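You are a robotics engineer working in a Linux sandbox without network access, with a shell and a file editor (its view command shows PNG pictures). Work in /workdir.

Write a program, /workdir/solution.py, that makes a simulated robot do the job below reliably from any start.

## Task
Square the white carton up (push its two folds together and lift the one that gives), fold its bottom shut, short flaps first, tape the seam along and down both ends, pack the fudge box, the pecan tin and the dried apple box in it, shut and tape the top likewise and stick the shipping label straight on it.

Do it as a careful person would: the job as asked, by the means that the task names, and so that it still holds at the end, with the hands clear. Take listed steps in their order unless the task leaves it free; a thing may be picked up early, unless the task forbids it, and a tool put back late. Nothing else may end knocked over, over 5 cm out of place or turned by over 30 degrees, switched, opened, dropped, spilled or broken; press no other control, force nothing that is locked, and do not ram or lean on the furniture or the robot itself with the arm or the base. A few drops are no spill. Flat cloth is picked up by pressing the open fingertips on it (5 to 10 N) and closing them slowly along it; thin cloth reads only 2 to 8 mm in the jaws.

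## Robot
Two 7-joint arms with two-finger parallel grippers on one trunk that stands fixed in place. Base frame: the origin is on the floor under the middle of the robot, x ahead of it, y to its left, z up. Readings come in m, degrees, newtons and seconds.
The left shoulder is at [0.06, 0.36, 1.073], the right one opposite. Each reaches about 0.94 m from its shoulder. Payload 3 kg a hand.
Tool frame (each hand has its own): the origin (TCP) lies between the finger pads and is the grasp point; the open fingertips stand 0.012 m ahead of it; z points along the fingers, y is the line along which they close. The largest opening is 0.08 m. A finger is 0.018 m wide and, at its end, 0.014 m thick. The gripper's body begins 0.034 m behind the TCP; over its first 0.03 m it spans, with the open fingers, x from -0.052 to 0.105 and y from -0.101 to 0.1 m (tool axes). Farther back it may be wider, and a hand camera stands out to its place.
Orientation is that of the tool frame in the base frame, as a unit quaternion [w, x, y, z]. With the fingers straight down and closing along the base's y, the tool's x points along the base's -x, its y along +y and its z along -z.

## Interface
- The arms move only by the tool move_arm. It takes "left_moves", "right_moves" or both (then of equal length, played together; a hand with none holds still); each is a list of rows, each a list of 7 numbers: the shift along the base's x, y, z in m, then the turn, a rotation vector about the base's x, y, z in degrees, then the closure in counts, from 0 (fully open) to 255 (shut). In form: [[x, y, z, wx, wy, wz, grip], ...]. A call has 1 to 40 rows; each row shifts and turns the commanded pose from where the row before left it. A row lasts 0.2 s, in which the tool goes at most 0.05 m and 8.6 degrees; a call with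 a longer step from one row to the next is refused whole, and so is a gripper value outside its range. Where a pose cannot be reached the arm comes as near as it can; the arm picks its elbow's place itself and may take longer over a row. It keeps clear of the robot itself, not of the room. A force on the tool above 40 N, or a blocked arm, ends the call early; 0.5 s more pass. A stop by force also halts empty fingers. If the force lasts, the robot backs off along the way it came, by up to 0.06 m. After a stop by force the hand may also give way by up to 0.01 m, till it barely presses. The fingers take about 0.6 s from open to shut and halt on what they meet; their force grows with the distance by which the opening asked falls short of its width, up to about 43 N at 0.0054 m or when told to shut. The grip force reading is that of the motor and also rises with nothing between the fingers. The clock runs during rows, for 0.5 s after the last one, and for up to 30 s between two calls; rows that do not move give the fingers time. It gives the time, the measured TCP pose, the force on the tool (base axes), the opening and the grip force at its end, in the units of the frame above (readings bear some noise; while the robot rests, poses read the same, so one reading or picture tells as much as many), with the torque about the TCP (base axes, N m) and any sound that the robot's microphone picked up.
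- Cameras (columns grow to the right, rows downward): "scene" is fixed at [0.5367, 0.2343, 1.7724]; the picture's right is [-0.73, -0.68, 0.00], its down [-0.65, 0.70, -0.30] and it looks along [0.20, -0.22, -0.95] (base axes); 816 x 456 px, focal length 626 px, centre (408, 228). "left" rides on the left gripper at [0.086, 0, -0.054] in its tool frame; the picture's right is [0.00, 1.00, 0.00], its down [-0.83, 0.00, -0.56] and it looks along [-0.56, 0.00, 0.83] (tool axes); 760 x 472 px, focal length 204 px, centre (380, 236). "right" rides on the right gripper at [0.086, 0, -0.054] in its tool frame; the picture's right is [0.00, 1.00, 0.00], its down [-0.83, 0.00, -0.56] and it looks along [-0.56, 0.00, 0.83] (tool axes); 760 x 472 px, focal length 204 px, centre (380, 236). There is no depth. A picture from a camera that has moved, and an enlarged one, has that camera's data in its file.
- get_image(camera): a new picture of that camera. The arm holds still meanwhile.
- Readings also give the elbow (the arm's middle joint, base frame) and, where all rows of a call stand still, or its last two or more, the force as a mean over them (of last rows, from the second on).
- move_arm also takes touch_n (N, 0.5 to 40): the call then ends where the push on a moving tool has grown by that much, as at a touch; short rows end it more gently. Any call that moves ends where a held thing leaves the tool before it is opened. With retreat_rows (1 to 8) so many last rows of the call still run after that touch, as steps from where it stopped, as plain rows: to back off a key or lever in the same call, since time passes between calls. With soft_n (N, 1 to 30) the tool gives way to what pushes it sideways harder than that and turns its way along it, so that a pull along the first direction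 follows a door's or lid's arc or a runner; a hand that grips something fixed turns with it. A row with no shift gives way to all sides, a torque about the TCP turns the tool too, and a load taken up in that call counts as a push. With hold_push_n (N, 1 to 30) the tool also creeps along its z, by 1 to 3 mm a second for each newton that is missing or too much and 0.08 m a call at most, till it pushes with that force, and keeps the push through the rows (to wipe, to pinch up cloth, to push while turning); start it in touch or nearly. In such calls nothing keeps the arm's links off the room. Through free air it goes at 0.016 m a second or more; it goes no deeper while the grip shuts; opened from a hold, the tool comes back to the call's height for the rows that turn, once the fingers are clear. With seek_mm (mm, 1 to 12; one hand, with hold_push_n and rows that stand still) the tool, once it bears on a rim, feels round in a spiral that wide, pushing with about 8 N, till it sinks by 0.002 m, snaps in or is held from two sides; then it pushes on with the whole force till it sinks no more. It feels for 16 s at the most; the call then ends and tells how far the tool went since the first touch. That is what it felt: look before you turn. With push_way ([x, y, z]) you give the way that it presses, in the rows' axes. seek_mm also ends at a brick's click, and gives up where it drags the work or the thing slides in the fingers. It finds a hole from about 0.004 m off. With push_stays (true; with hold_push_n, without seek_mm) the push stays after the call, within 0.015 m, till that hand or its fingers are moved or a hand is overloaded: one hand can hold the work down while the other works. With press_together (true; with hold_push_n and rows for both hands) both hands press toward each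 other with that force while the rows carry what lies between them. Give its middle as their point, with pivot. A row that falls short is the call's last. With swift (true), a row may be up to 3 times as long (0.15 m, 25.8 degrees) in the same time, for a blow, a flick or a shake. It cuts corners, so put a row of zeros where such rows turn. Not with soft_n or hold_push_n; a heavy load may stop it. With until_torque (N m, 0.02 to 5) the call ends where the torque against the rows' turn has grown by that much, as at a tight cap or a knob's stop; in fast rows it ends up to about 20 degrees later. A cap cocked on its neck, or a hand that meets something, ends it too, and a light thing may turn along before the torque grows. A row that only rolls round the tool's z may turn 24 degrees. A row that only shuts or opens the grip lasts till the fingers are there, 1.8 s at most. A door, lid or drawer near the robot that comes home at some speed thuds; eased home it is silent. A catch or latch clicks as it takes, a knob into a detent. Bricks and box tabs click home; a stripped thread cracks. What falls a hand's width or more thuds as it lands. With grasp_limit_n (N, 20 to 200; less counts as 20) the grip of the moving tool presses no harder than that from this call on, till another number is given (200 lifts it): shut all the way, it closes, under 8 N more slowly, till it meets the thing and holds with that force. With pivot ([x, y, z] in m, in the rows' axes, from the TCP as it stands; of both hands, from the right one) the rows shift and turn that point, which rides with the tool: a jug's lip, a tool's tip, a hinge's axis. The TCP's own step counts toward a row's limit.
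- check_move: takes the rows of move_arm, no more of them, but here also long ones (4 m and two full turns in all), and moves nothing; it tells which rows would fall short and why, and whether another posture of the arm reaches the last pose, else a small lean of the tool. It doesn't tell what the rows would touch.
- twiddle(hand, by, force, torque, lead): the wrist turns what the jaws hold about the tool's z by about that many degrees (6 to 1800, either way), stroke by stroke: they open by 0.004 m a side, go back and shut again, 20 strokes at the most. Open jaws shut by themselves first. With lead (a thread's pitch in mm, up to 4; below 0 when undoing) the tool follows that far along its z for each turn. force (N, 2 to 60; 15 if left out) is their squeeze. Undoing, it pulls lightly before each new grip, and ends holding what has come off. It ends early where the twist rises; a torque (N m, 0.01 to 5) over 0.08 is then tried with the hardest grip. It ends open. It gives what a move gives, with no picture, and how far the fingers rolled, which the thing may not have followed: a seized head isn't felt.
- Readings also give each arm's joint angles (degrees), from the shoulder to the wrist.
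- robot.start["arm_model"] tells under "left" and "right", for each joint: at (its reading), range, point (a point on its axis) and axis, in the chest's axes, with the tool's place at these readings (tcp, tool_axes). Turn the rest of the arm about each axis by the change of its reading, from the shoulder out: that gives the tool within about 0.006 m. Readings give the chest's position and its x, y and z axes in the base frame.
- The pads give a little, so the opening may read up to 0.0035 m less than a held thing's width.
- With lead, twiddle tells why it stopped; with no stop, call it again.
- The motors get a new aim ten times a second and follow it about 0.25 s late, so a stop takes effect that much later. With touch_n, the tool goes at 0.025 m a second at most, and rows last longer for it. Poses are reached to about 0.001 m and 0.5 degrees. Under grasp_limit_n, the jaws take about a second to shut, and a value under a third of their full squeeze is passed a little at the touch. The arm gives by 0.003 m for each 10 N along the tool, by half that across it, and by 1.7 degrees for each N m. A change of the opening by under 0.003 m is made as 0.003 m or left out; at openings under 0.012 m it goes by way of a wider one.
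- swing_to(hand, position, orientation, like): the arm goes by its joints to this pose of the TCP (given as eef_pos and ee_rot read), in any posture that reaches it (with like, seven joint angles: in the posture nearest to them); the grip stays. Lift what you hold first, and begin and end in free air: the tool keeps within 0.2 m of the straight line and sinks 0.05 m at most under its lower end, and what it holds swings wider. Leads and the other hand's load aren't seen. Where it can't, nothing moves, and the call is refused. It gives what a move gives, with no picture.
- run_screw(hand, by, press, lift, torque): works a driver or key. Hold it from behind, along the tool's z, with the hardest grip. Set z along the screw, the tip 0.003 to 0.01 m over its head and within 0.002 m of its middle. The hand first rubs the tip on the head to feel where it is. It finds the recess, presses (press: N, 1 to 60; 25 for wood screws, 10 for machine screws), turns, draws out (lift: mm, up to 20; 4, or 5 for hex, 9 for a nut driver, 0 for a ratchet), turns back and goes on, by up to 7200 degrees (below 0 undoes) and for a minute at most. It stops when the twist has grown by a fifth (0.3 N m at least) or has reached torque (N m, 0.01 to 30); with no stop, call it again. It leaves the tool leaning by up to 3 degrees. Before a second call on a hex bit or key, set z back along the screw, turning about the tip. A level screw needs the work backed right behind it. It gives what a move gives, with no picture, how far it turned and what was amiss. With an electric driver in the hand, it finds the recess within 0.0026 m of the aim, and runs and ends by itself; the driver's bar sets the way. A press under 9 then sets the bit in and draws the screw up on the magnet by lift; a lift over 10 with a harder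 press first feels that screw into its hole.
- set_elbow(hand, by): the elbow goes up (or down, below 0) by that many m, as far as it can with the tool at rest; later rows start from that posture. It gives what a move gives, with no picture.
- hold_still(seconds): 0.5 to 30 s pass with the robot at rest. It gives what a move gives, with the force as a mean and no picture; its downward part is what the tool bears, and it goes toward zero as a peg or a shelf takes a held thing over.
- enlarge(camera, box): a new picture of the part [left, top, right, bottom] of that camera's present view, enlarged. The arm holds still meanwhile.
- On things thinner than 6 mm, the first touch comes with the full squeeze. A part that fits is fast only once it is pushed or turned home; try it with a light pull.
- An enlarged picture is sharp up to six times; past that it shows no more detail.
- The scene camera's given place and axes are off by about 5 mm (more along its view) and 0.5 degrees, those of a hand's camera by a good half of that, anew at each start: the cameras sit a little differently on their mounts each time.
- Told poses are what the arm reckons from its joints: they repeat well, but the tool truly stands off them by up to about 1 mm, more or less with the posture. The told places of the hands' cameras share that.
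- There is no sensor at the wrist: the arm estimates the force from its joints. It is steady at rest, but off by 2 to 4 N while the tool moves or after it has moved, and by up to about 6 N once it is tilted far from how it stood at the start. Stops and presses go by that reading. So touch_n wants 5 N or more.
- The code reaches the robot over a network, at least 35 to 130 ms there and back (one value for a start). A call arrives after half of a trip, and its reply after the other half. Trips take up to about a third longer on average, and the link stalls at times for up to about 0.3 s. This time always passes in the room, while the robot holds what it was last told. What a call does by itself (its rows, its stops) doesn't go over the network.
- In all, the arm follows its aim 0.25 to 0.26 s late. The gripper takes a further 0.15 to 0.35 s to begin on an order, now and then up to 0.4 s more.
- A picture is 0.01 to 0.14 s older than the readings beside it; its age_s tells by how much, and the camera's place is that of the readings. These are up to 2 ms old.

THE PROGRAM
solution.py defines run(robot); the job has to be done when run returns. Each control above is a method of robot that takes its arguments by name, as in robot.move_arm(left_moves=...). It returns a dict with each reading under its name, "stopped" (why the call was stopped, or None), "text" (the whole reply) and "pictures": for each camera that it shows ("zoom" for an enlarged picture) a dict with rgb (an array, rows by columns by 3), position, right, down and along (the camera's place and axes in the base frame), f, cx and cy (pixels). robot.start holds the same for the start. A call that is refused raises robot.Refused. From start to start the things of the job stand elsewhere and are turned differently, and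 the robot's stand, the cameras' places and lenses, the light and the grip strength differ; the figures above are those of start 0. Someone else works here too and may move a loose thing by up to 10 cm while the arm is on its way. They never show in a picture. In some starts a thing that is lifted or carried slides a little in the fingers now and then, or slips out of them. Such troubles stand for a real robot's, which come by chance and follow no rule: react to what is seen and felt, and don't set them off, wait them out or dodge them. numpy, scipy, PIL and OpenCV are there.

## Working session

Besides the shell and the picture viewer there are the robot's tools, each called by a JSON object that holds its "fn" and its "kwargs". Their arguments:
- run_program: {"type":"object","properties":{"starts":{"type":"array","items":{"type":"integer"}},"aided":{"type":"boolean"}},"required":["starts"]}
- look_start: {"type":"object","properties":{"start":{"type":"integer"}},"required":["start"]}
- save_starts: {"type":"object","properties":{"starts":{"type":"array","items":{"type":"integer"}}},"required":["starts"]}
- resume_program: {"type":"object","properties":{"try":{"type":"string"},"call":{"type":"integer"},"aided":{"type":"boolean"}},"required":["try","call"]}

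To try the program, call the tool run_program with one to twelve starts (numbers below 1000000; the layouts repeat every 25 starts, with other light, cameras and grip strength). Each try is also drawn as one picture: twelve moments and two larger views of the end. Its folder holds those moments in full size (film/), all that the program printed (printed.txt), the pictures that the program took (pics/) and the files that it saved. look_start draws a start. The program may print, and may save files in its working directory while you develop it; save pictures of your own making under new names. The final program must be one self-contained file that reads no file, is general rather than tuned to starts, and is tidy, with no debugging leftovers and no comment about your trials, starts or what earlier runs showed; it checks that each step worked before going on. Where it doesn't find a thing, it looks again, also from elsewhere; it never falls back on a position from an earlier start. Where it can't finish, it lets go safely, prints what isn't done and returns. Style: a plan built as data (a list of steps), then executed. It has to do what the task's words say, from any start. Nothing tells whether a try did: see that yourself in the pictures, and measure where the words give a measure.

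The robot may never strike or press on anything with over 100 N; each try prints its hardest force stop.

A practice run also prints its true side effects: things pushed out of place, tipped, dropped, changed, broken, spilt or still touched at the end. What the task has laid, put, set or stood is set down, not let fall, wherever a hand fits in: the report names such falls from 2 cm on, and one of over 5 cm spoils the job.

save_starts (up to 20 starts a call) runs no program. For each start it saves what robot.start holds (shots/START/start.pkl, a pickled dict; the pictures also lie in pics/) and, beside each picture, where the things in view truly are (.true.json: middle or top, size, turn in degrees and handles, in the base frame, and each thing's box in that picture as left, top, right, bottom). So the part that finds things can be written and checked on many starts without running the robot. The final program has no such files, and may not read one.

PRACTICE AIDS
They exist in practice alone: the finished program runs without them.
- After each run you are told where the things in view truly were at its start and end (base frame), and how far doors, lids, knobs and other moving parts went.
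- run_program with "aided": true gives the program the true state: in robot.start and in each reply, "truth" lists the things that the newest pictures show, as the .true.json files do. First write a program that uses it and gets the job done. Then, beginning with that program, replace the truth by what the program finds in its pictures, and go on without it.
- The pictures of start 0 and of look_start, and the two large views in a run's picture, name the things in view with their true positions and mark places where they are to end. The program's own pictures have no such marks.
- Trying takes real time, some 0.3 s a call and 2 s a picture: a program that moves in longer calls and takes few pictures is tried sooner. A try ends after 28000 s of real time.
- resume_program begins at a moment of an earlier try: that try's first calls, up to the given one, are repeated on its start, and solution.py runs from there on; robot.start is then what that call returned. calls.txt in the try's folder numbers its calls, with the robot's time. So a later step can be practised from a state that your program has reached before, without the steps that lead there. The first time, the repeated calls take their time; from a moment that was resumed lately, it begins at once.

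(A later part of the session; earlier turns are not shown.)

```bash
cd /workdir && cat src/e_job.py
```

```text
# ---------------------------------------------------------------- the job

class Job(Handling):
    """The steps of the job. Each raises Trouble unless it has worked, and can then be begun again."""

    def survey(self):
        scene = self.scene
        for views in self.lookouts():
            scene.chart_table(views)
            if not scene.carton:
                scene.seek_flat_carton(views)
            missing = [name for name in KINDS if name not in scene.things and not scene.seek(name, views)]
            if scene.carton and not missing:
                scene.chart_clutter(views)
                self.station = self.choose_station()
                return
        raise Trouble("not found: " + ", ".join(missing or ["carton"]))

    def choose_station(self):
        """The place to work on the carton: well on the table, clear of fixed things and within reach."""
        scene = self.scene
        spots = GRID[(GRID[..., 0] > 0.54) & (GRID[..., 0] < 0.82) & (abs(GRID[..., 1] - 0.15) < 0.25)][::3]
        fixed = scene.heights(but=[*LOOSE, "carton"])
        loose = [scene.heights_of(name) for name in LOOSE]
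        needed = ceiling(np.vstack([scene.things[GUN].roof(), hand_points(scene.things[GUN].pose(GUN_GRASP)),
                                    hand_points(scene.things[FEEDER].pose(peeling(-0.02, 0.007, 0.024)))]))
        stretch = np.linalg.norm(spots[:, :2] - self.rig.arms[RIGHT].shoulder[:2], axis=1)
        choices = []
        for yaw in range(-15, 26, 5):
            room, lid = (spots[:, None] + points @ rot(Z, yaw).T for points in (WORK_ROOM, LID))
            feet = spots[:, None] + block((-0.095, 0.095), (-END, END), [0]) @ rot(Z, yaw).T
            cost = 60 * np.maximum(0, stretch - 0.79) + 15 * abs(spots[:, 0] - 0.67) + 10 * abs(spots[:, 1] - 0.13) + 0.03 * abs(yaw)
            cost += 3 * (cells(fixed, room) > room[..., 2]).sum(axis=1) + 500 * cells(depth(~scene.table), feet).max(axis=1)
            cost += sum((cells(chart, room) > room[..., 2]).any(axis=1) for chart in loose) + 4 * pokes(lid, needed)
            choices.append((cost.min(), Place(*spots[cost.argmin(), :2], yaw)))
        return min(choices)[1]

    # -------- squaring and turning the carton

    def squaring_place(self):
        """The best place to square the carton at, and the room that it takes there and on the way there."""
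        scene, start = self.scene, self.scene.carton.place
        stages = [squaring(2, 0, 0.022), squaring(40, 0.14), squaring(90, 0.14)]
        sheet = lattice(((-0.127, 0.127), (-FOLD, FOLD), (0, 0)), 0.015)
        needs = [sheet] + [hand_points(pose) for stage in stages for pose in stage.values()]
        if start.yaw < -90:
            needs += [sheet @ rot(Z, turn) for turn in range(15, 180, 15)]
        needs = np.vstack(needs)
        needs = needs[needs[:, 2] < 0.08]
        charts = [(40, scene.heights(but=[*LOOSE, "carton"]))] + [(2, scene.heights_of(name)) for name in LOOSE]
        offside = depth(depth(scene.table) < 0.03)

        def room(place):
            way = [start.toward(place._replace(yaw=start.yaw), part).point(sheet) for part in (0.5, 1)]
            return np.vstack([place.point(needs), *way])

        def cost(place):
            points = room(place)
            slack = min(self.rig.arms[RIGHT].slack(place.pose(stage[RIGHT])) for stage in stages)
            hits = [weight * min(1, (cells(chart, points) > points[:, 2]).sum() / weight) for weight, chart in charts]
            return (sum(hits) + 300 * max(0, 0.015 - slack) + 15 * max(0, 0.68 - place.x) + (place != start) + 5 * place.distance(start)
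                    + 300 * cells(offside, place.point(block([-0.05], (-0.18, FOLD), [0]))).max())

        shifts = [(x, y) for x in sweep(-0.1, 0.1, 0.02) for y in sweep(-0.1, 0.14, 0.02)]
        yaws = {wrap(start.yaw, 180), self.station.yaw}
        best = min([start] + [Place(start.x + x, start.y + y, yaw) for x, y in shifts for yaw in yaws],
                   key=lambda place: cost(place) + 100 * (place.yaw < -90))
        return best, room(best)

    def drag(self, goal):
        """Press on the flat carton and slide it to the goal."""
        rig, carton = self.rig, self.scene.carton
        start = carton.place
        path = [start.pose(DRAGGING)] + [goal._replace(yaw=yaw).pose(DRAGGING) for yaw in sweep(start.yaw, goal.yaw, 4)]
        self.outcomes = [carton.at(start.toward(goal, part)) for part in (0.4, 0.7, 1)]
        self.travel(BASE, {LEFT: path[0].moved(0.025 * Z)}, 0.14, {LEFT: path})
        rig.move(start, {LEFT: [DRAGGING]}, 0.004)
        rig.move(BASE, {LEFT: path}, 0.01)
        rig.shift(LEFT, 0.03 * Z, 0.01)
        self.observe(*self.outcomes[1:])

    def clear_table(self):
        """Move aside what would be in the way of the work, and the carton to where both its folds are free."""
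        self.go_home(*HANDS)
        for _ in range(3):
            goal, room = self.squaring_place()
            for name in (TIN, APPLE, FUDGE, GUN):
                self.make_handy(name, np.vstack([room, self.station.point(WORK_ROOM)]))
            if goal == self.scene.carton.place or self.scene.carton.shear > 15:
                return
            self.drag(goal)

    def square_up(self):
        """Push the folds together, lift the right one, and fold a short flap in to keep the carton square."""
        rig, carton = self.rig, self.scene.carton
        if carton.shear > SQUARE:
            return
        shear = carton.shear if carton.shear > 15 else 2
        place = carton.place.shifted(0, WIDTH / 2 * (cos(shear) - 1))
        slide = float(np.clip(WIDTH / 2 - place.local(self.station.point((0, 0, 0)))[1], 0.08, 0.14))
        squared, ready = place.shifted(0, WIDTH / 2 - slide), squaring(shear, 0, 0.022)
        stages = both(lambda side: [squaring(angle, slide)[side] for angle in [shear, *RISE[RISE[:, 0] > shear + 3, 0]]])
        reach_in = [tip_at(vec(0, 0.14, 0.06), lean(LEFT, 60), PAD, 0.03), locking(0, 0.03), locking(0, 0.004)]
        fold_in = [locking(angle) for angle in sweep(0, 110, 5)]
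        then = {**stages, LEFT: stages[LEFT] + [pose.moved((WIDTH / 2 - slide) * Y) for pose in reach_in + fold_in]}
        self.outcomes = [carton.at(squared, shear=angle) for angle in (40, 85)]
        self.travel(place, both(lambda side: ready[side].moved(0.02 * Z)), 0.14, then, direct=True)
        rig.move(place, both(lambda side: [ready[side]]), 0.005)
        rig.move(place, both(lambda side: stages[side][:3]), 0.003)
        rig.move(place, both(lambda side: stages[side][2:]), 0.007, 3.5)
        rig.grip([RIGHT], 0.07)
        rig.shift(RIGHT, -0.009 * Z, 0.002)
        rig.move(squared, {LEFT: reach_in}, 0.02)
        rig.move(squared, {LEFT: fold_in}, 0.007)
        rig.move(squared, {LEFT: [locking(angle) for angle in sweep(105, 30, 15)] + [locking(30, 0.04)]}, 0.02)
        rig.move(squared, {RIGHT: [tip_at(vec(0, -0.125, 0.175), lean(RIGHT, 20), PAD, 0.07)]}, 0.01)
        if self.observe(carton.at(squared, shear=85, left=50)).shear < SQUARE:
            raise Trouble("the carton has not stayed square")

    def stand_up(self):
        """Take the carton by a long flap and stand it at the station, mouth up."""
        rig, carton = self.rig, self.scene.carton
        rim, place, first = carton.rim, carton.place, 0 if carton.lying else 90
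        if not carton.lying and self.in_station():
            return
        ready = place.pose(lifting(rim, first, 0.05))
        path = [place.toward(self.station, part).pose(lifting(rim, angle, 0, 0.004 + 0.004 * sin(2 * angle)))
                for part, angle in np.linspace((0, first), (1, 90), 19)]
        self.outcomes = [carton.at(place.toward(self.station, part), lying=part < 0.5) for part in (0.4, 0.6, 1)]
        self.travel(BASE, {LEFT: ready.backed(0.05)}, 0.24, {LEFT: path}, direct=True)
        rig.move(BASE, {LEFT: [ready]}, 0.02)
        self.pinch(LEFT)
        rig.move(BASE, {LEFT: path}, 0.02, 6)
        rig.grip([LEFT], 0.03)
        rig.move(BASE, {LEFT: [rig.aim[LEFT].backed(0.06)]})
        if self.observe(*self.outcomes[::2]).lying or not self.in_station():
            raise Trouble("the carton does not stand in its place")

    def in_station(self):
        carton = self.scene.carton
        return self.station.distance(carton) < 0.03 and abs(carton.yaw - self.station.yaw) < 12

    def lay_down(self):
        """Clasp the carton between both hands and lay it on its side, its open end toward the robot."""
        rig, carton = self.rig, self.scene.carton
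        if carton.lying:
            return
        place = carton.place
        self.outcomes = [Carton(*place, 180 - carton.shear, 0, 0, 0, 0, ON_BOTTOM, True)]
        rig.fly(place, both(lambda side: [clasping(side, 0, -0.03, 0.05), clasping(side, 0, -0.012)]))
        rig.move(place, both(lambda side: [clasping(side, 0, 0.007)]), 0.004)
        rig.move(place, both(lambda side: [clasping(side, angle, 0.007, 0.008) for angle in sweep(0, 90, 6)]), 0.012, 6.1)
        rig.move(place, both(lambda side: [clasping(side, 90, 0.007, 0.001), clasping(side, 90, -0.003, 0.001)]), 0.004)
        rig.move(place, both(lambda side: [clasping(side, 90, -0.02), clasping(side, 90, -0.03, 0.1)]), 0.03)
        if not self.observe().lying:
            raise Trouble("the carton has not turned over")

    def spin(self):
        """Turn the shut carton in two quarter turns so that its taped end comes to the right."""
        rig, carton = self.rig, self.scene.carton
        place = carton.place._replace(yaw=self.station.yaw)
        turned = carton.yaw - place.yaw + 180 * self.taped(RIGHT)
        self.outcomes = [carton._replace(yaw=place.yaw + angle) for angle in (45, 90, 135)]
        for wall, half, offset in ((0, SIDE, 0.085), (90, END, 0.052)):
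            at, first = partial(nudging, carton.rim, half, offset), turned - wall
            if first < 80:
                rig.fly(place, {side: [at(side, first, 0.015, 0.06)] for side in HANDS})
                rig.move(place, {side: [at(side, first, 0.015)] for side in HANDS}, 0.02)
                rig.move(place, {side: [at(side, angle) for angle in sweep(first, 90, 5)] for side in HANDS}, 0.012)
                rig.move(place, {side: [at(side, 90, 0.012), at(side, 90, 0.015, 0.06)] for side in HANDS}, 0.02)
                turned = wall + 90
        self.observe(carton.at(place), *self.outcomes[1:])
        if not self.taped(RIGHT):
            raise Trouble("the carton has not turned round")

    # -------- flaps

    def pinch(self, *hands):
        self.rig.grip(hands, 0, grasp_limit_n=200)
        if not all(0.0015 < self.rig.opening(hand) < 0.007 for hand in hands):
            raise Trouble("the flap is not between the fingers")

    def fold_short_flaps(self):
        """Fold both short flaps in and leave the left hand holding them down."""
        rig, carton = self.rig, self.scene.carton
        if max(carton.near, carton.far) > 25 and min(carton.left, carton.right) > 45:
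            return
        place, rim = carton.place, carton.rim
        start = {LEFT: carton.left, RIGHT: carton.right}
        ready = both(lambda side: pushing_in(side, rim, start[side], 0.008 if start[side] < -20 else 0.014))
        rig.fly(place, both(lambda side: [ready[side].moved((0, side * 0.035, 0.08))]))
        rig.move(place, both(lambda side: [ready[side].moved((0, side * 0.035, 0.008)), ready[side]]), 0.03)
        together = abs(start[LEFT] - start[RIGHT]) < 30
        for sides in [HANDS] if together else [[side] for side in sorted(HANDS, key=start.get, reverse=True)]:
            count = len(sweep(start[sides[0]], 103, 8))
            rig.move(place, {side: [pushing_in(side, rim, angle) for angle in np.linspace(start[side], 103, count)]
                             + [pushing_in(side, rim, 103, -0.006)] for side in sides}, 0.008)
        rig.move(place, {LEFT: [pushing_in(LEFT, rim, angle, 0.004) for angle in (90, 60)]
                         + [tip_at(vec(0, 0.13, rim + 0.09), lean(LEFT, 60), PAD, 0.05)]}, 0.02)
        place = self.observe(carton._replace(left=58, right=105), hands=[LEFT]).place
        rig.fly(place, {LEFT: [bridging(rim, 0.07, 0.11), bridging(rim, 0.02, 0.06)]})
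        rig.move(place, {LEFT: [bridging(rim, 0.016, 0.04), bridging(rim, 0.004, 0.015), bridging(rim, 0, -0.004)]}, 0.008)
        rig.move(place, {RIGHT: [pushing_in(RIGHT, rim, 90, 0.01), tip_at(vec(-0.02, -0.15, rim + 0.045), lean(RIGHT, 70), PAD, 0.05)]}, 0.02)
        if self.observe(self.scene.carton._replace(left=90, right=90), hands=[RIGHT]).right < 68:
            raise Trouble("the short flaps are not down")

    def fold_long_flaps(self):
        """Crease both long flaps in over the short ones, which then stay under them."""
        rig, carton = self.rig, self.scene.carton
        place, tilt = carton.place, 85

        def seize(side, angle):
            rig.fly(place, {side: [pinching(side, carton, angle, 0.05, tilt, 0.06).moved(0.04 * Z),
                                   pinching(side, carton, angle, 0.05, tilt, 0.04)]},
                    {side: [pinching(side, carton, later, 0, tilt) for later in (angle, 40, 75)]}, direct=True)
            rig.move(place, {side: [pinching(side, carton, angle, 0.05, tilt)]}, 0.02)
            self.pinch(side)

        def bend(sides, first, last, step=5):
            rig.move(place, {side: [pinching(side, carton, angle, 0, tilt) for angle in sweep(first, last, step)] for side in sides}, 0.015)

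        seize(RIGHT, carton.near)
        bend([RIGHT], carton.near, 40)
        rig.move(BASE, {LEFT: [rig.aim[LEFT].backed(0.11).jaws(0.05)]}, 0.03)
        bend([RIGHT], 40, 74)
        rig.fly(place, {LEFT: [tip_at(vec(0.05, 0.17, carton.rim + 0.13), lean(LEFT, 60), PAD, 0.05)]})
        seize(LEFT, carton.far)
        bend([LEFT], carton.far, 75)
        bend(HANDS, 70, 42, 8)
        rig.grip(HANDS, 0.03)
        rig.move(place, both(lambda side: [pinching(side, carton, 42, 0.03, tilt, 0.045)]), 0.02)
        carton = self.observe(carton._replace(near=40, far=36))
        if min(carton.near, carton.far) < 20:
            raise Trouble("the long flaps have not stayed folded")

    def spread_short_flaps(self):
        """Crease the short flaps outward so that a hand fits in."""
        rig, carton = self.rig, self.scene.carton
        place, rim, first = carton.place, carton.rim, min(0, -carton.left, -carton.right)
        rig.fly(place, both(lambda side: [pushing_out(side, rim, first, 0.015).moved(0.05 * Z)]))
        rig.move(place, both(lambda side: [pushing_out(side, rim, first, 0.012)]), 0.02)
        rig.move(place, both(lambda side: [pushing_out(side, rim, angle) for angle in sweep(first, 120, 6)]), 0.008)
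        rig.move(place, both(lambda side: [pushing_out(side, rim, angle) for angle in sweep(105, 60, 15)]
                             + [pushing_out(side, rim, 50, 0.05)]), 0.02)
        if not self.observe(carton._replace(left=-64, right=-64)).spread:
            raise Trouble("the short flaps have not stayed open")

    def spread_long_flaps(self):
        rig, carton = self.rig, self.scene.carton
        place, start = carton.place, {LEFT: carton.far, RIGHT: carton.near}
        reachable = [angle for angle in range(-60, -35, 5) if rig.arms[LEFT].slack(place.pose(pinching(LEFT, carton, angle, 0, 72))) > 0.02]
        peak = {LEFT: min(reachable, default=-35), RIGHT: -72}

        def clear(side, angle, opening, *shifts):
            return [pinching(side, carton, angle, opening, 72, out).moved(lift * Z) for out, lift in shifts]

        bends = both(lambda side: [pinching(side, carton, angle, 0, 72)
                                   for angle in np.r_[np.linspace(start[side], peak[side], 14), peak[side] * sweep(0.85, 0.5, 0.12)]])
        rig.fly(place, both(lambda side: clear(side, start[side], 0.04, (0.04, 0.07))), bends, direct=True)
        rig.move(place, both(lambda side: clear(side, start[side], 0.04, (0.03, 0.03), (0, 0))), 0.02)
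        self.pinch(*HANDS)
        rig.move(place, bends, 0.015)
        rig.grip(HANDS, 0.03)
        rig.move(place, both(lambda side: clear(side, peak[side] / 2, 0.03, (0.04, 0.01), (0.06, 0.1))), 0.02)
        carton = self.observe(carton._replace(near=peak[RIGHT] / 2, far=peak[LEFT] / 2))
        if carton.near > -20 or carton.far > -5:
            raise Trouble("the long flaps have not stayed open")

    # -------- taping

    def taped(self, side):
        """Whether the last look showed tape on that half of the seam and down that end of the carton."""
        carton = self.scene.carton
        strips = [block((-0.01, 0.01), side * sweep(0.01, 0.1, 0.01), [carton.rim + 0.002]),
                  block((-0.008, 0, 0.008), [side * END], carton.rim - sweep(0.012, 0.036, 0.006))]
        return all(self.views[side].shows(TAPE, carton.place.point(strip)).mean() > 0.7 for strip in strips)

    def hold_shut(self):
        """Bring both long flaps down with the right hand and press the carton onto the table."""
        rig, carton = self.rig, self.scene.carton
        place, rim, ajar = carton.place, carton.rim, min(carton.near, carton.far) < 75
        rig.fly(place, {RIGHT: [holding(rim, 0.1, OPEN, 0.04), holding(rim, 0.07, OPEN)]})
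        if ajar:
            rig.move(place, {RIGHT: [holding(rim, 0.03, OPEN), holding(rim, 0.012, 0.05)]}, 0.005)
            place = self.observe(carton._replace(near=78, far=78), hands=[LEFT]).place
        rig.move(place, {RIGHT: [holding(rim, 0.01, 0.03)]}, 0.004 if ajar else 0.02)
        rig.move(place, {RIGHT: [holding(rim, -0.003, 0.03)]}, 0.003)
        if ajar and rig.give(RIGHT)[2] > 0.0085:
            raise Trouble("the long flaps have caught on each other")
        rig.shift(RIGHT, float(np.clip(rig.give(RIGHT)[2] - 0.0135, -0.01, 0.005)) * Z, 0.003)
        self.observe(self.scene.carton._replace(near=90, far=90, left=90, right=90), hands=[LEFT])

    def feel(self, place, poses, direction, force):
        """Step the left hand through the poses till the push on it has grown by the force; give that pose's index."""
        rig, direction = self.rig, rot(Z, place.yaw) @ direction
        least = math.inf
        for index, pose in enumerate(poses):
            rig.move(place, {LEFT: [pose]}, 0.003)
            least = min(least, rig.force(LEFT) @ direction)
            if rig.force(LEFT) @ direction > least + force:
                return index
        return -1

    def roll_tape(self):
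        """Roll tape from past the middle of the seam to its left end and down the wall, and cut it."""
        rig, carton = self.rig, self.scene.carton
        place, rim = carton.place, carton.rim

        def at(y, z, slant):
            return rolling(y, rim + z, slant)

        course = [at(-0.008, 0.06, 38), at(-0.008, 0.028, 38), at(0.106, 0.012, 50), at(0.125, -0.045, 65), at(0.13, -0.045, 28), at(0.25, 0.1, 30)]
        rig.fly(place, {LEFT: [at(0.2, 0.12, 40)]}, {LEFT: course}, direct=True)
        rig.move(place, {LEFT: course[:2]})
        heights = sweep(0.023, 0.001, 0.002)
        z = heights[self.feel(place, [at(-0.008, z, 38) for z in heights], Z, 6)]
        rig.move(place, {LEFT: [at(0.07, z, 38), at(0.106, z - 0.001, 50)]}, 0.006, 4)
        corner = [at(END + 0.0145 * sin(angle), z - 0.009 * (1 - cos(angle)), 50 + angle / 6) for angle in range(0, 91, 15)]
        rig.move(place, {LEFT: corner + [at(END + 0.017, z - 0.014, 65)]}, 0.004, 4)
        ys = sweep(END + 0.015, END, 0.0015)
        y = ys[self.feel(place, [at(y, z - 0.014, 65) for y in ys], Y, 2.5)] - 0.003
        rig.move(place, {LEFT: [at(y, -0.045, 65)]}, 0.005)
        rig.move(place, {LEFT: [at(y + max(0, 0.02 * sin(47 - slant)), -0.045, slant) for slant in (50, 42, 35, 28)]}, 0.01, 3)
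        rig.move(place, {LEFT: [at(0.17, -0.045, 28)]}, 0.008)
        rig.move(place, {LEFT: course[-1:]})

    def tape_half(self):
        """Hold the flaps shut, tape the left half of the seam and the left end, and put the gun down."""
        rig = self.rig
        self.make_handy(GUN, self.station.point(WORK_ROOM))
        if self.taped(LEFT):
            return
        self.hold_shut()
        self.take(self.approach(GUN, neat=True))
        self.carry(CARRYING)
        posture = rig.joints(LEFT)
        self.roll_tape()
        rig.shift(RIGHT, 0.07 * Z, 0.01)
        self.go_home(RIGHT)
        rig.fly(BASE, {LEFT: [CARRYING]}, direct=True)
        rig.settle(LEFT, posture)
        self.set_down(self.scene.things[GUN].place)
        self.observe()
        if not self.taped(LEFT):
            raise Trouble("the tape has not stuck")

    def return_gun(self):
        gun, home = self.scene.things[GUN], self.gun_home
        vacant = not cells(self.scene.heights(but=[GUN, "clutter"], margin=0), gun.at(home).roof()).any()
        if vacant and (home.distance(gun) > 0.03 or abs(wrap(gun.yaw - home.yaw)) > 15) and self.choose_hold(GUN, spot=home):
            self.transfer(GUN, spot=home)

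    # -------- packing and labelling

    def slot(self, thing):
        """The hand's pose for letting go of a thing low in the carton, clear of what is in it, and how the thing then lies."""
        (_, width, height), place, arm = thing.size, self.scene.carton.place, self.rig.arms[self.held.hand]
        chart, choices = self.scene.heights(but=[thing.name, "carton", "clutter"], margin=0), []
        for y, dip in SLOTS:
            lands = y + height * sin(dip)
            packed = thing.resting(place.shifted(packing(y, 0, dip).p[0], lands))
            under = np.maximum(cells(chart, packed.roof()), FLOOR)
            touching = under.max() + height * cos(dip) + width / 2 * abs(sin(dip))
            points = hand_points(place.pose(packing(y, 0, dip).jaws(width + 0.012)))
            z = max(touching + 0.003 * (dip == 0), 0.047 if dip else 0.071, (cells(chart, points) - points[:, 2]).max() + 0.003)
            cost = 30 * (z - touching) + 200 * max(0, under.max() + height - 0.087) + (under < under.max() - 0.005).mean()
            cost += 500 * max(0, 0.004 - arm.slack(place.pose(packing(y, 0.2, dip))))
            choices.append((cost + 0.01 * abs(dip) + 5 * abs(lands - PACKING_ORDER[thing.name]), y, z, dip, packed._replace(lift=under.max())))
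        _, y, z, dip, packed = min(choices)
        return packing(y, z, dip), packed

    def pack(self, name):
        rig, scene = self.rig, self.scene
        if scene.carton.holds(scene.things[name]):
            return
        self.make_handy(name)
        self.take(self.approach(name, neat=True))
        (down, packed), place, hand = self.slot(scene.things[name]), scene.carton.place, self.held.hand
        above = down.moved((0.13 + packed.size[2] - down.p[2]) * Z)
        self.carry(place.pose(above))
        rig.move(place, {hand: [down.moved(0.02 * Z)]}, 0.02)
        rig.move(place, {hand: [down]}, 0.005)
        loose = down.jaws(packed.size[1] + 0.012)
        rig.grip([hand], loose.w)
        self.held, scene.things[name] = None, packed
        rig.move(place, {hand: [loose.moved(lift * Z) for lift in (0.015, 0.22 - down.p[2])]}, 0.03)
        if not scene.carton.holds(self.sight(name, hand)):
            raise Trouble(f"the {name} is not in the carton")
        self.observe()

    def labelled(self):
        """Whether the last look showed the label over the near half of the tape, its edge along the seam."""
        xs, ys = sweep(-0.018, 0.018, 0.001), sweep(-0.045, 0.02, 0.004)
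        bare = self.views[RIGHT].shows(TAPE, self.scene.carton.place.point(block(xs, ys, [ON_BOTTOM + 0.002])))
        covered = np.ptp(xs) * (~bare).reshape(len(xs), -1).mean(axis=0)
        return covered.min() > 0.012 and abs(np.polyfit(ys, covered, 1)[0]) < sin(10)

    def lay_label(self):
        """Peel the label off the feeder, roll it onto the lid, and pin it there while the fingers come off its glue."""
        rig, scene = self.rig, self.scene
        if self.labelled():
            return
        feeder, place, hover = scene.things[FEEDER].place, scene.carton.place, peeling(-0.04, 0.16)
        nip = [peeling(-0.018, 0.007, 0.024), peeling(0.005, 0.007, 0.024), peeling(0.007, 0.014, 0.012), peeling(0.01, 0.023)]
        lift = [peeling(x, z) for x, z in ((0.006, 0.035), (-0.006, 0.06), (-0.03, 0.1))]
        way = [Place(*feeder.toward(place, 0.4)[:2], 40).pose(nipping(-0.04, 0.26, pitch=58)), place.pose(sticking(-0.035, 0.16))]
        roll = [sticking(y, z) for y, z in ((-0.035, 0.082), (-0.05, 0.065), (-0.06, 0.046), (-0.065, 0.028))]
        self.travel(feeder, {RIGHT: hover.jaws(OPEN)}, then={RIGHT: nip + lift})
        feeder = self.sight(FEEDER, RIGHT).place
        rig.move(feeder, {RIGHT: nip[:1]}, 0.025)
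        for pose in nip[1:]:
            rig.move(feeder, {RIGHT: [pose]}, 0.005, grasp_limit_n=200)
        rig.grip([RIGHT], 0)
        rig.move(feeder, {RIGHT: lift + [hover]}, 0.012)
        if scene.look(RIGHT)[0].shows(WHITE, feeder.point(lattice(((0, 0.05), (-0.03, 0.03), LABEL[:2, 2]), 0.005))).mean() > 0.4:
            raise Trouble("the label has stayed on the feeder")
        rig.fly(BASE, {RIGHT: way}, {RIGHT: [place.pose(pose) for pose in roll]}, direct=True)
        rig.move(place, {RIGHT: roll}, 0.005)
        rig.fly(place, {LEFT: [dabbing(0.06, 0.1), dabbing(0.022, 0.02)]})
        rig.move(place, {LEFT: [dabbing(0.022, -0.002)]}, 0.003)
        rig.grip([RIGHT], 0.012)
        rig.move(place, {RIGHT: [sticking(-0.095, 0.028, 0.012)]}, 0.003)
        rig.move(place, {RIGHT: [sticking(-0.19, 0.11, 0.012)], LEFT: [dabbing(0.022, 0.03)]}, 0.03)
        self.observe()
        if not self.labelled():
            raise Trouble("the label does not lie straight on the lid")

    def press_label(self):
        rig, place = self.rig, self.scene.carton.place
        rig.fly(place, {LEFT: [dabbing(0.06, 0.1), dabbing(0.032, 0.02)]})
        for opening, ys in ((0.04, sweep(0.032, -0.063, 0.02)), (0.012, sweep(-0.054, 0.022, 0.04))):
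            rig.move(place, {LEFT: [dabbing(y, z, opening) for y in ys for z in (0.009, 0.004, 0.001, -0.002, -0.002, 0.009)]})
        rig.shift(LEFT, 0.03 * Z)
        self.observe()
        if not self.labelled():
            raise Trouble("the label has not stuck")
```

```bash
cd /workdir && cat src/f_run.py; cat mk.py; cat brief.sh
```

```text
# A step that fails is begun again from so many steps back.
Step = namedtuple("Step", "what action arguments back", defaults=[(), 0])
PLAN = [
    Step("find the things", Job.survey),
    Step("make room", Job.clear_table),
    Step("square the carton up", Job.square_up, back=1),
    Step("stand it bottom up", Job.stand_up),
    Step("fold the bottom's short flaps", Job.fold_short_flaps),
    Step("fold the bottom's long flaps", Job.fold_long_flaps, back=1),
    Step("tape one half of the bottom", Job.tape_half),
    Step("turn the carton round", Job.spin),
    Step("tape the other half of the bottom", Job.tape_half),
    Step("lay the carton on its side", Job.lay_down),
    Step("stand it on its bottom", Job.stand_up),
    Step("spread the top's short flaps", Job.spread_short_flaps),
    Step("spread the top's long flaps", Job.spread_long_flaps),
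    *(Step(f"pack the {name}", Job.pack, (name,)) for name in PACKING_ORDER),
    Step("fold the top's short flaps", Job.fold_short_flaps),
    Step("fold the top's long flaps", Job.fold_long_flaps, back=1),
    Step("tape one half of the top", Job.tape_half),
    Step("turn the carton round again", Job.spin),
    Step("tape the other half of the top", Job.tape_half),
    Step("lay the label on the lid", Job.lay_label),
    Step("press the label down", Job.press_label),
    Step("put the tape gun back", Job.return_gun),
]
ATTEMPTS = 4


def run(robot):
    job, index, failures, upset = Job(robot), 0, Counter(), False
    while index < len(PLAN):
        step = PLAN[index]
        try:
            if upset:
                job.recover()
            step.action(job, *step.arguments)
            index, upset = index + 1, False
        except (Trouble, robot.Refused) as trouble:
            print(f"Could not {step.what}: {trouble}.")
            job.let_go()
            failures[index] += 1
            if failures[index] == ATTEMPTS:
                print("Not done: " + "; ".join(later.what for later in PLAN[index:]) + ".")
                return
            index, upset = index - step.back, True
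    print("The carton is packed, taped and labelled.")
import sys,glob,pickle,base64,py_compile,os
cfg={k:eval(v) for k,v in(a.split('=') for a in sys.argv[1:] if '=' in a)}
s=''.join(open(f).read() for f in sorted(glob.glob('src/*.py')))
if 'final' not in sys.argv:
    if 'run' in cfg:
        d=glob.glob(f"runs/{cfg['run']:03d}_start{cfg.get('s','*')}")[0];n,start,state=pickle.load(open(f"{d}/ck_{cfg['first']}.pkl",'rb'))
        cfg.update(call=n,start=base64.b64encode(pickle.dumps(start)),state=state);print('resume',os.path.basename(d),'call',n)
    s+='\nCFG='+repr(cfg)+'\n'+open('dev/truth.py').read()+(open('dev/extra.py').read() if 'extra' in sys.argv else '')+open('dev/hook.py').read()
open('solution.py','w').write(s);py_compile.compile('solution.py',doraise=True)
#!/bin/bash
# brief.sh [run]: troubles only
n=${1:-$(ls runs | tail -1 | cut -d_ -f1)}
for d in $(ls -d runs/${n}_* | sort -V); do echo "== $d $(tail -1 $d/log.txt)"; awk '/^[0-9]+ /{h=$0;next} /^(end|Not done|Could not|The carton)/||/TROUBLE.*was stopped/{next} /^    (see|carton)/&&!/BAD|MISS|MOVED|LOST/{next} {if(h)print h;h="";print}' $d/log.txt | cut -c1-${W:-210}; done; date +%T
```

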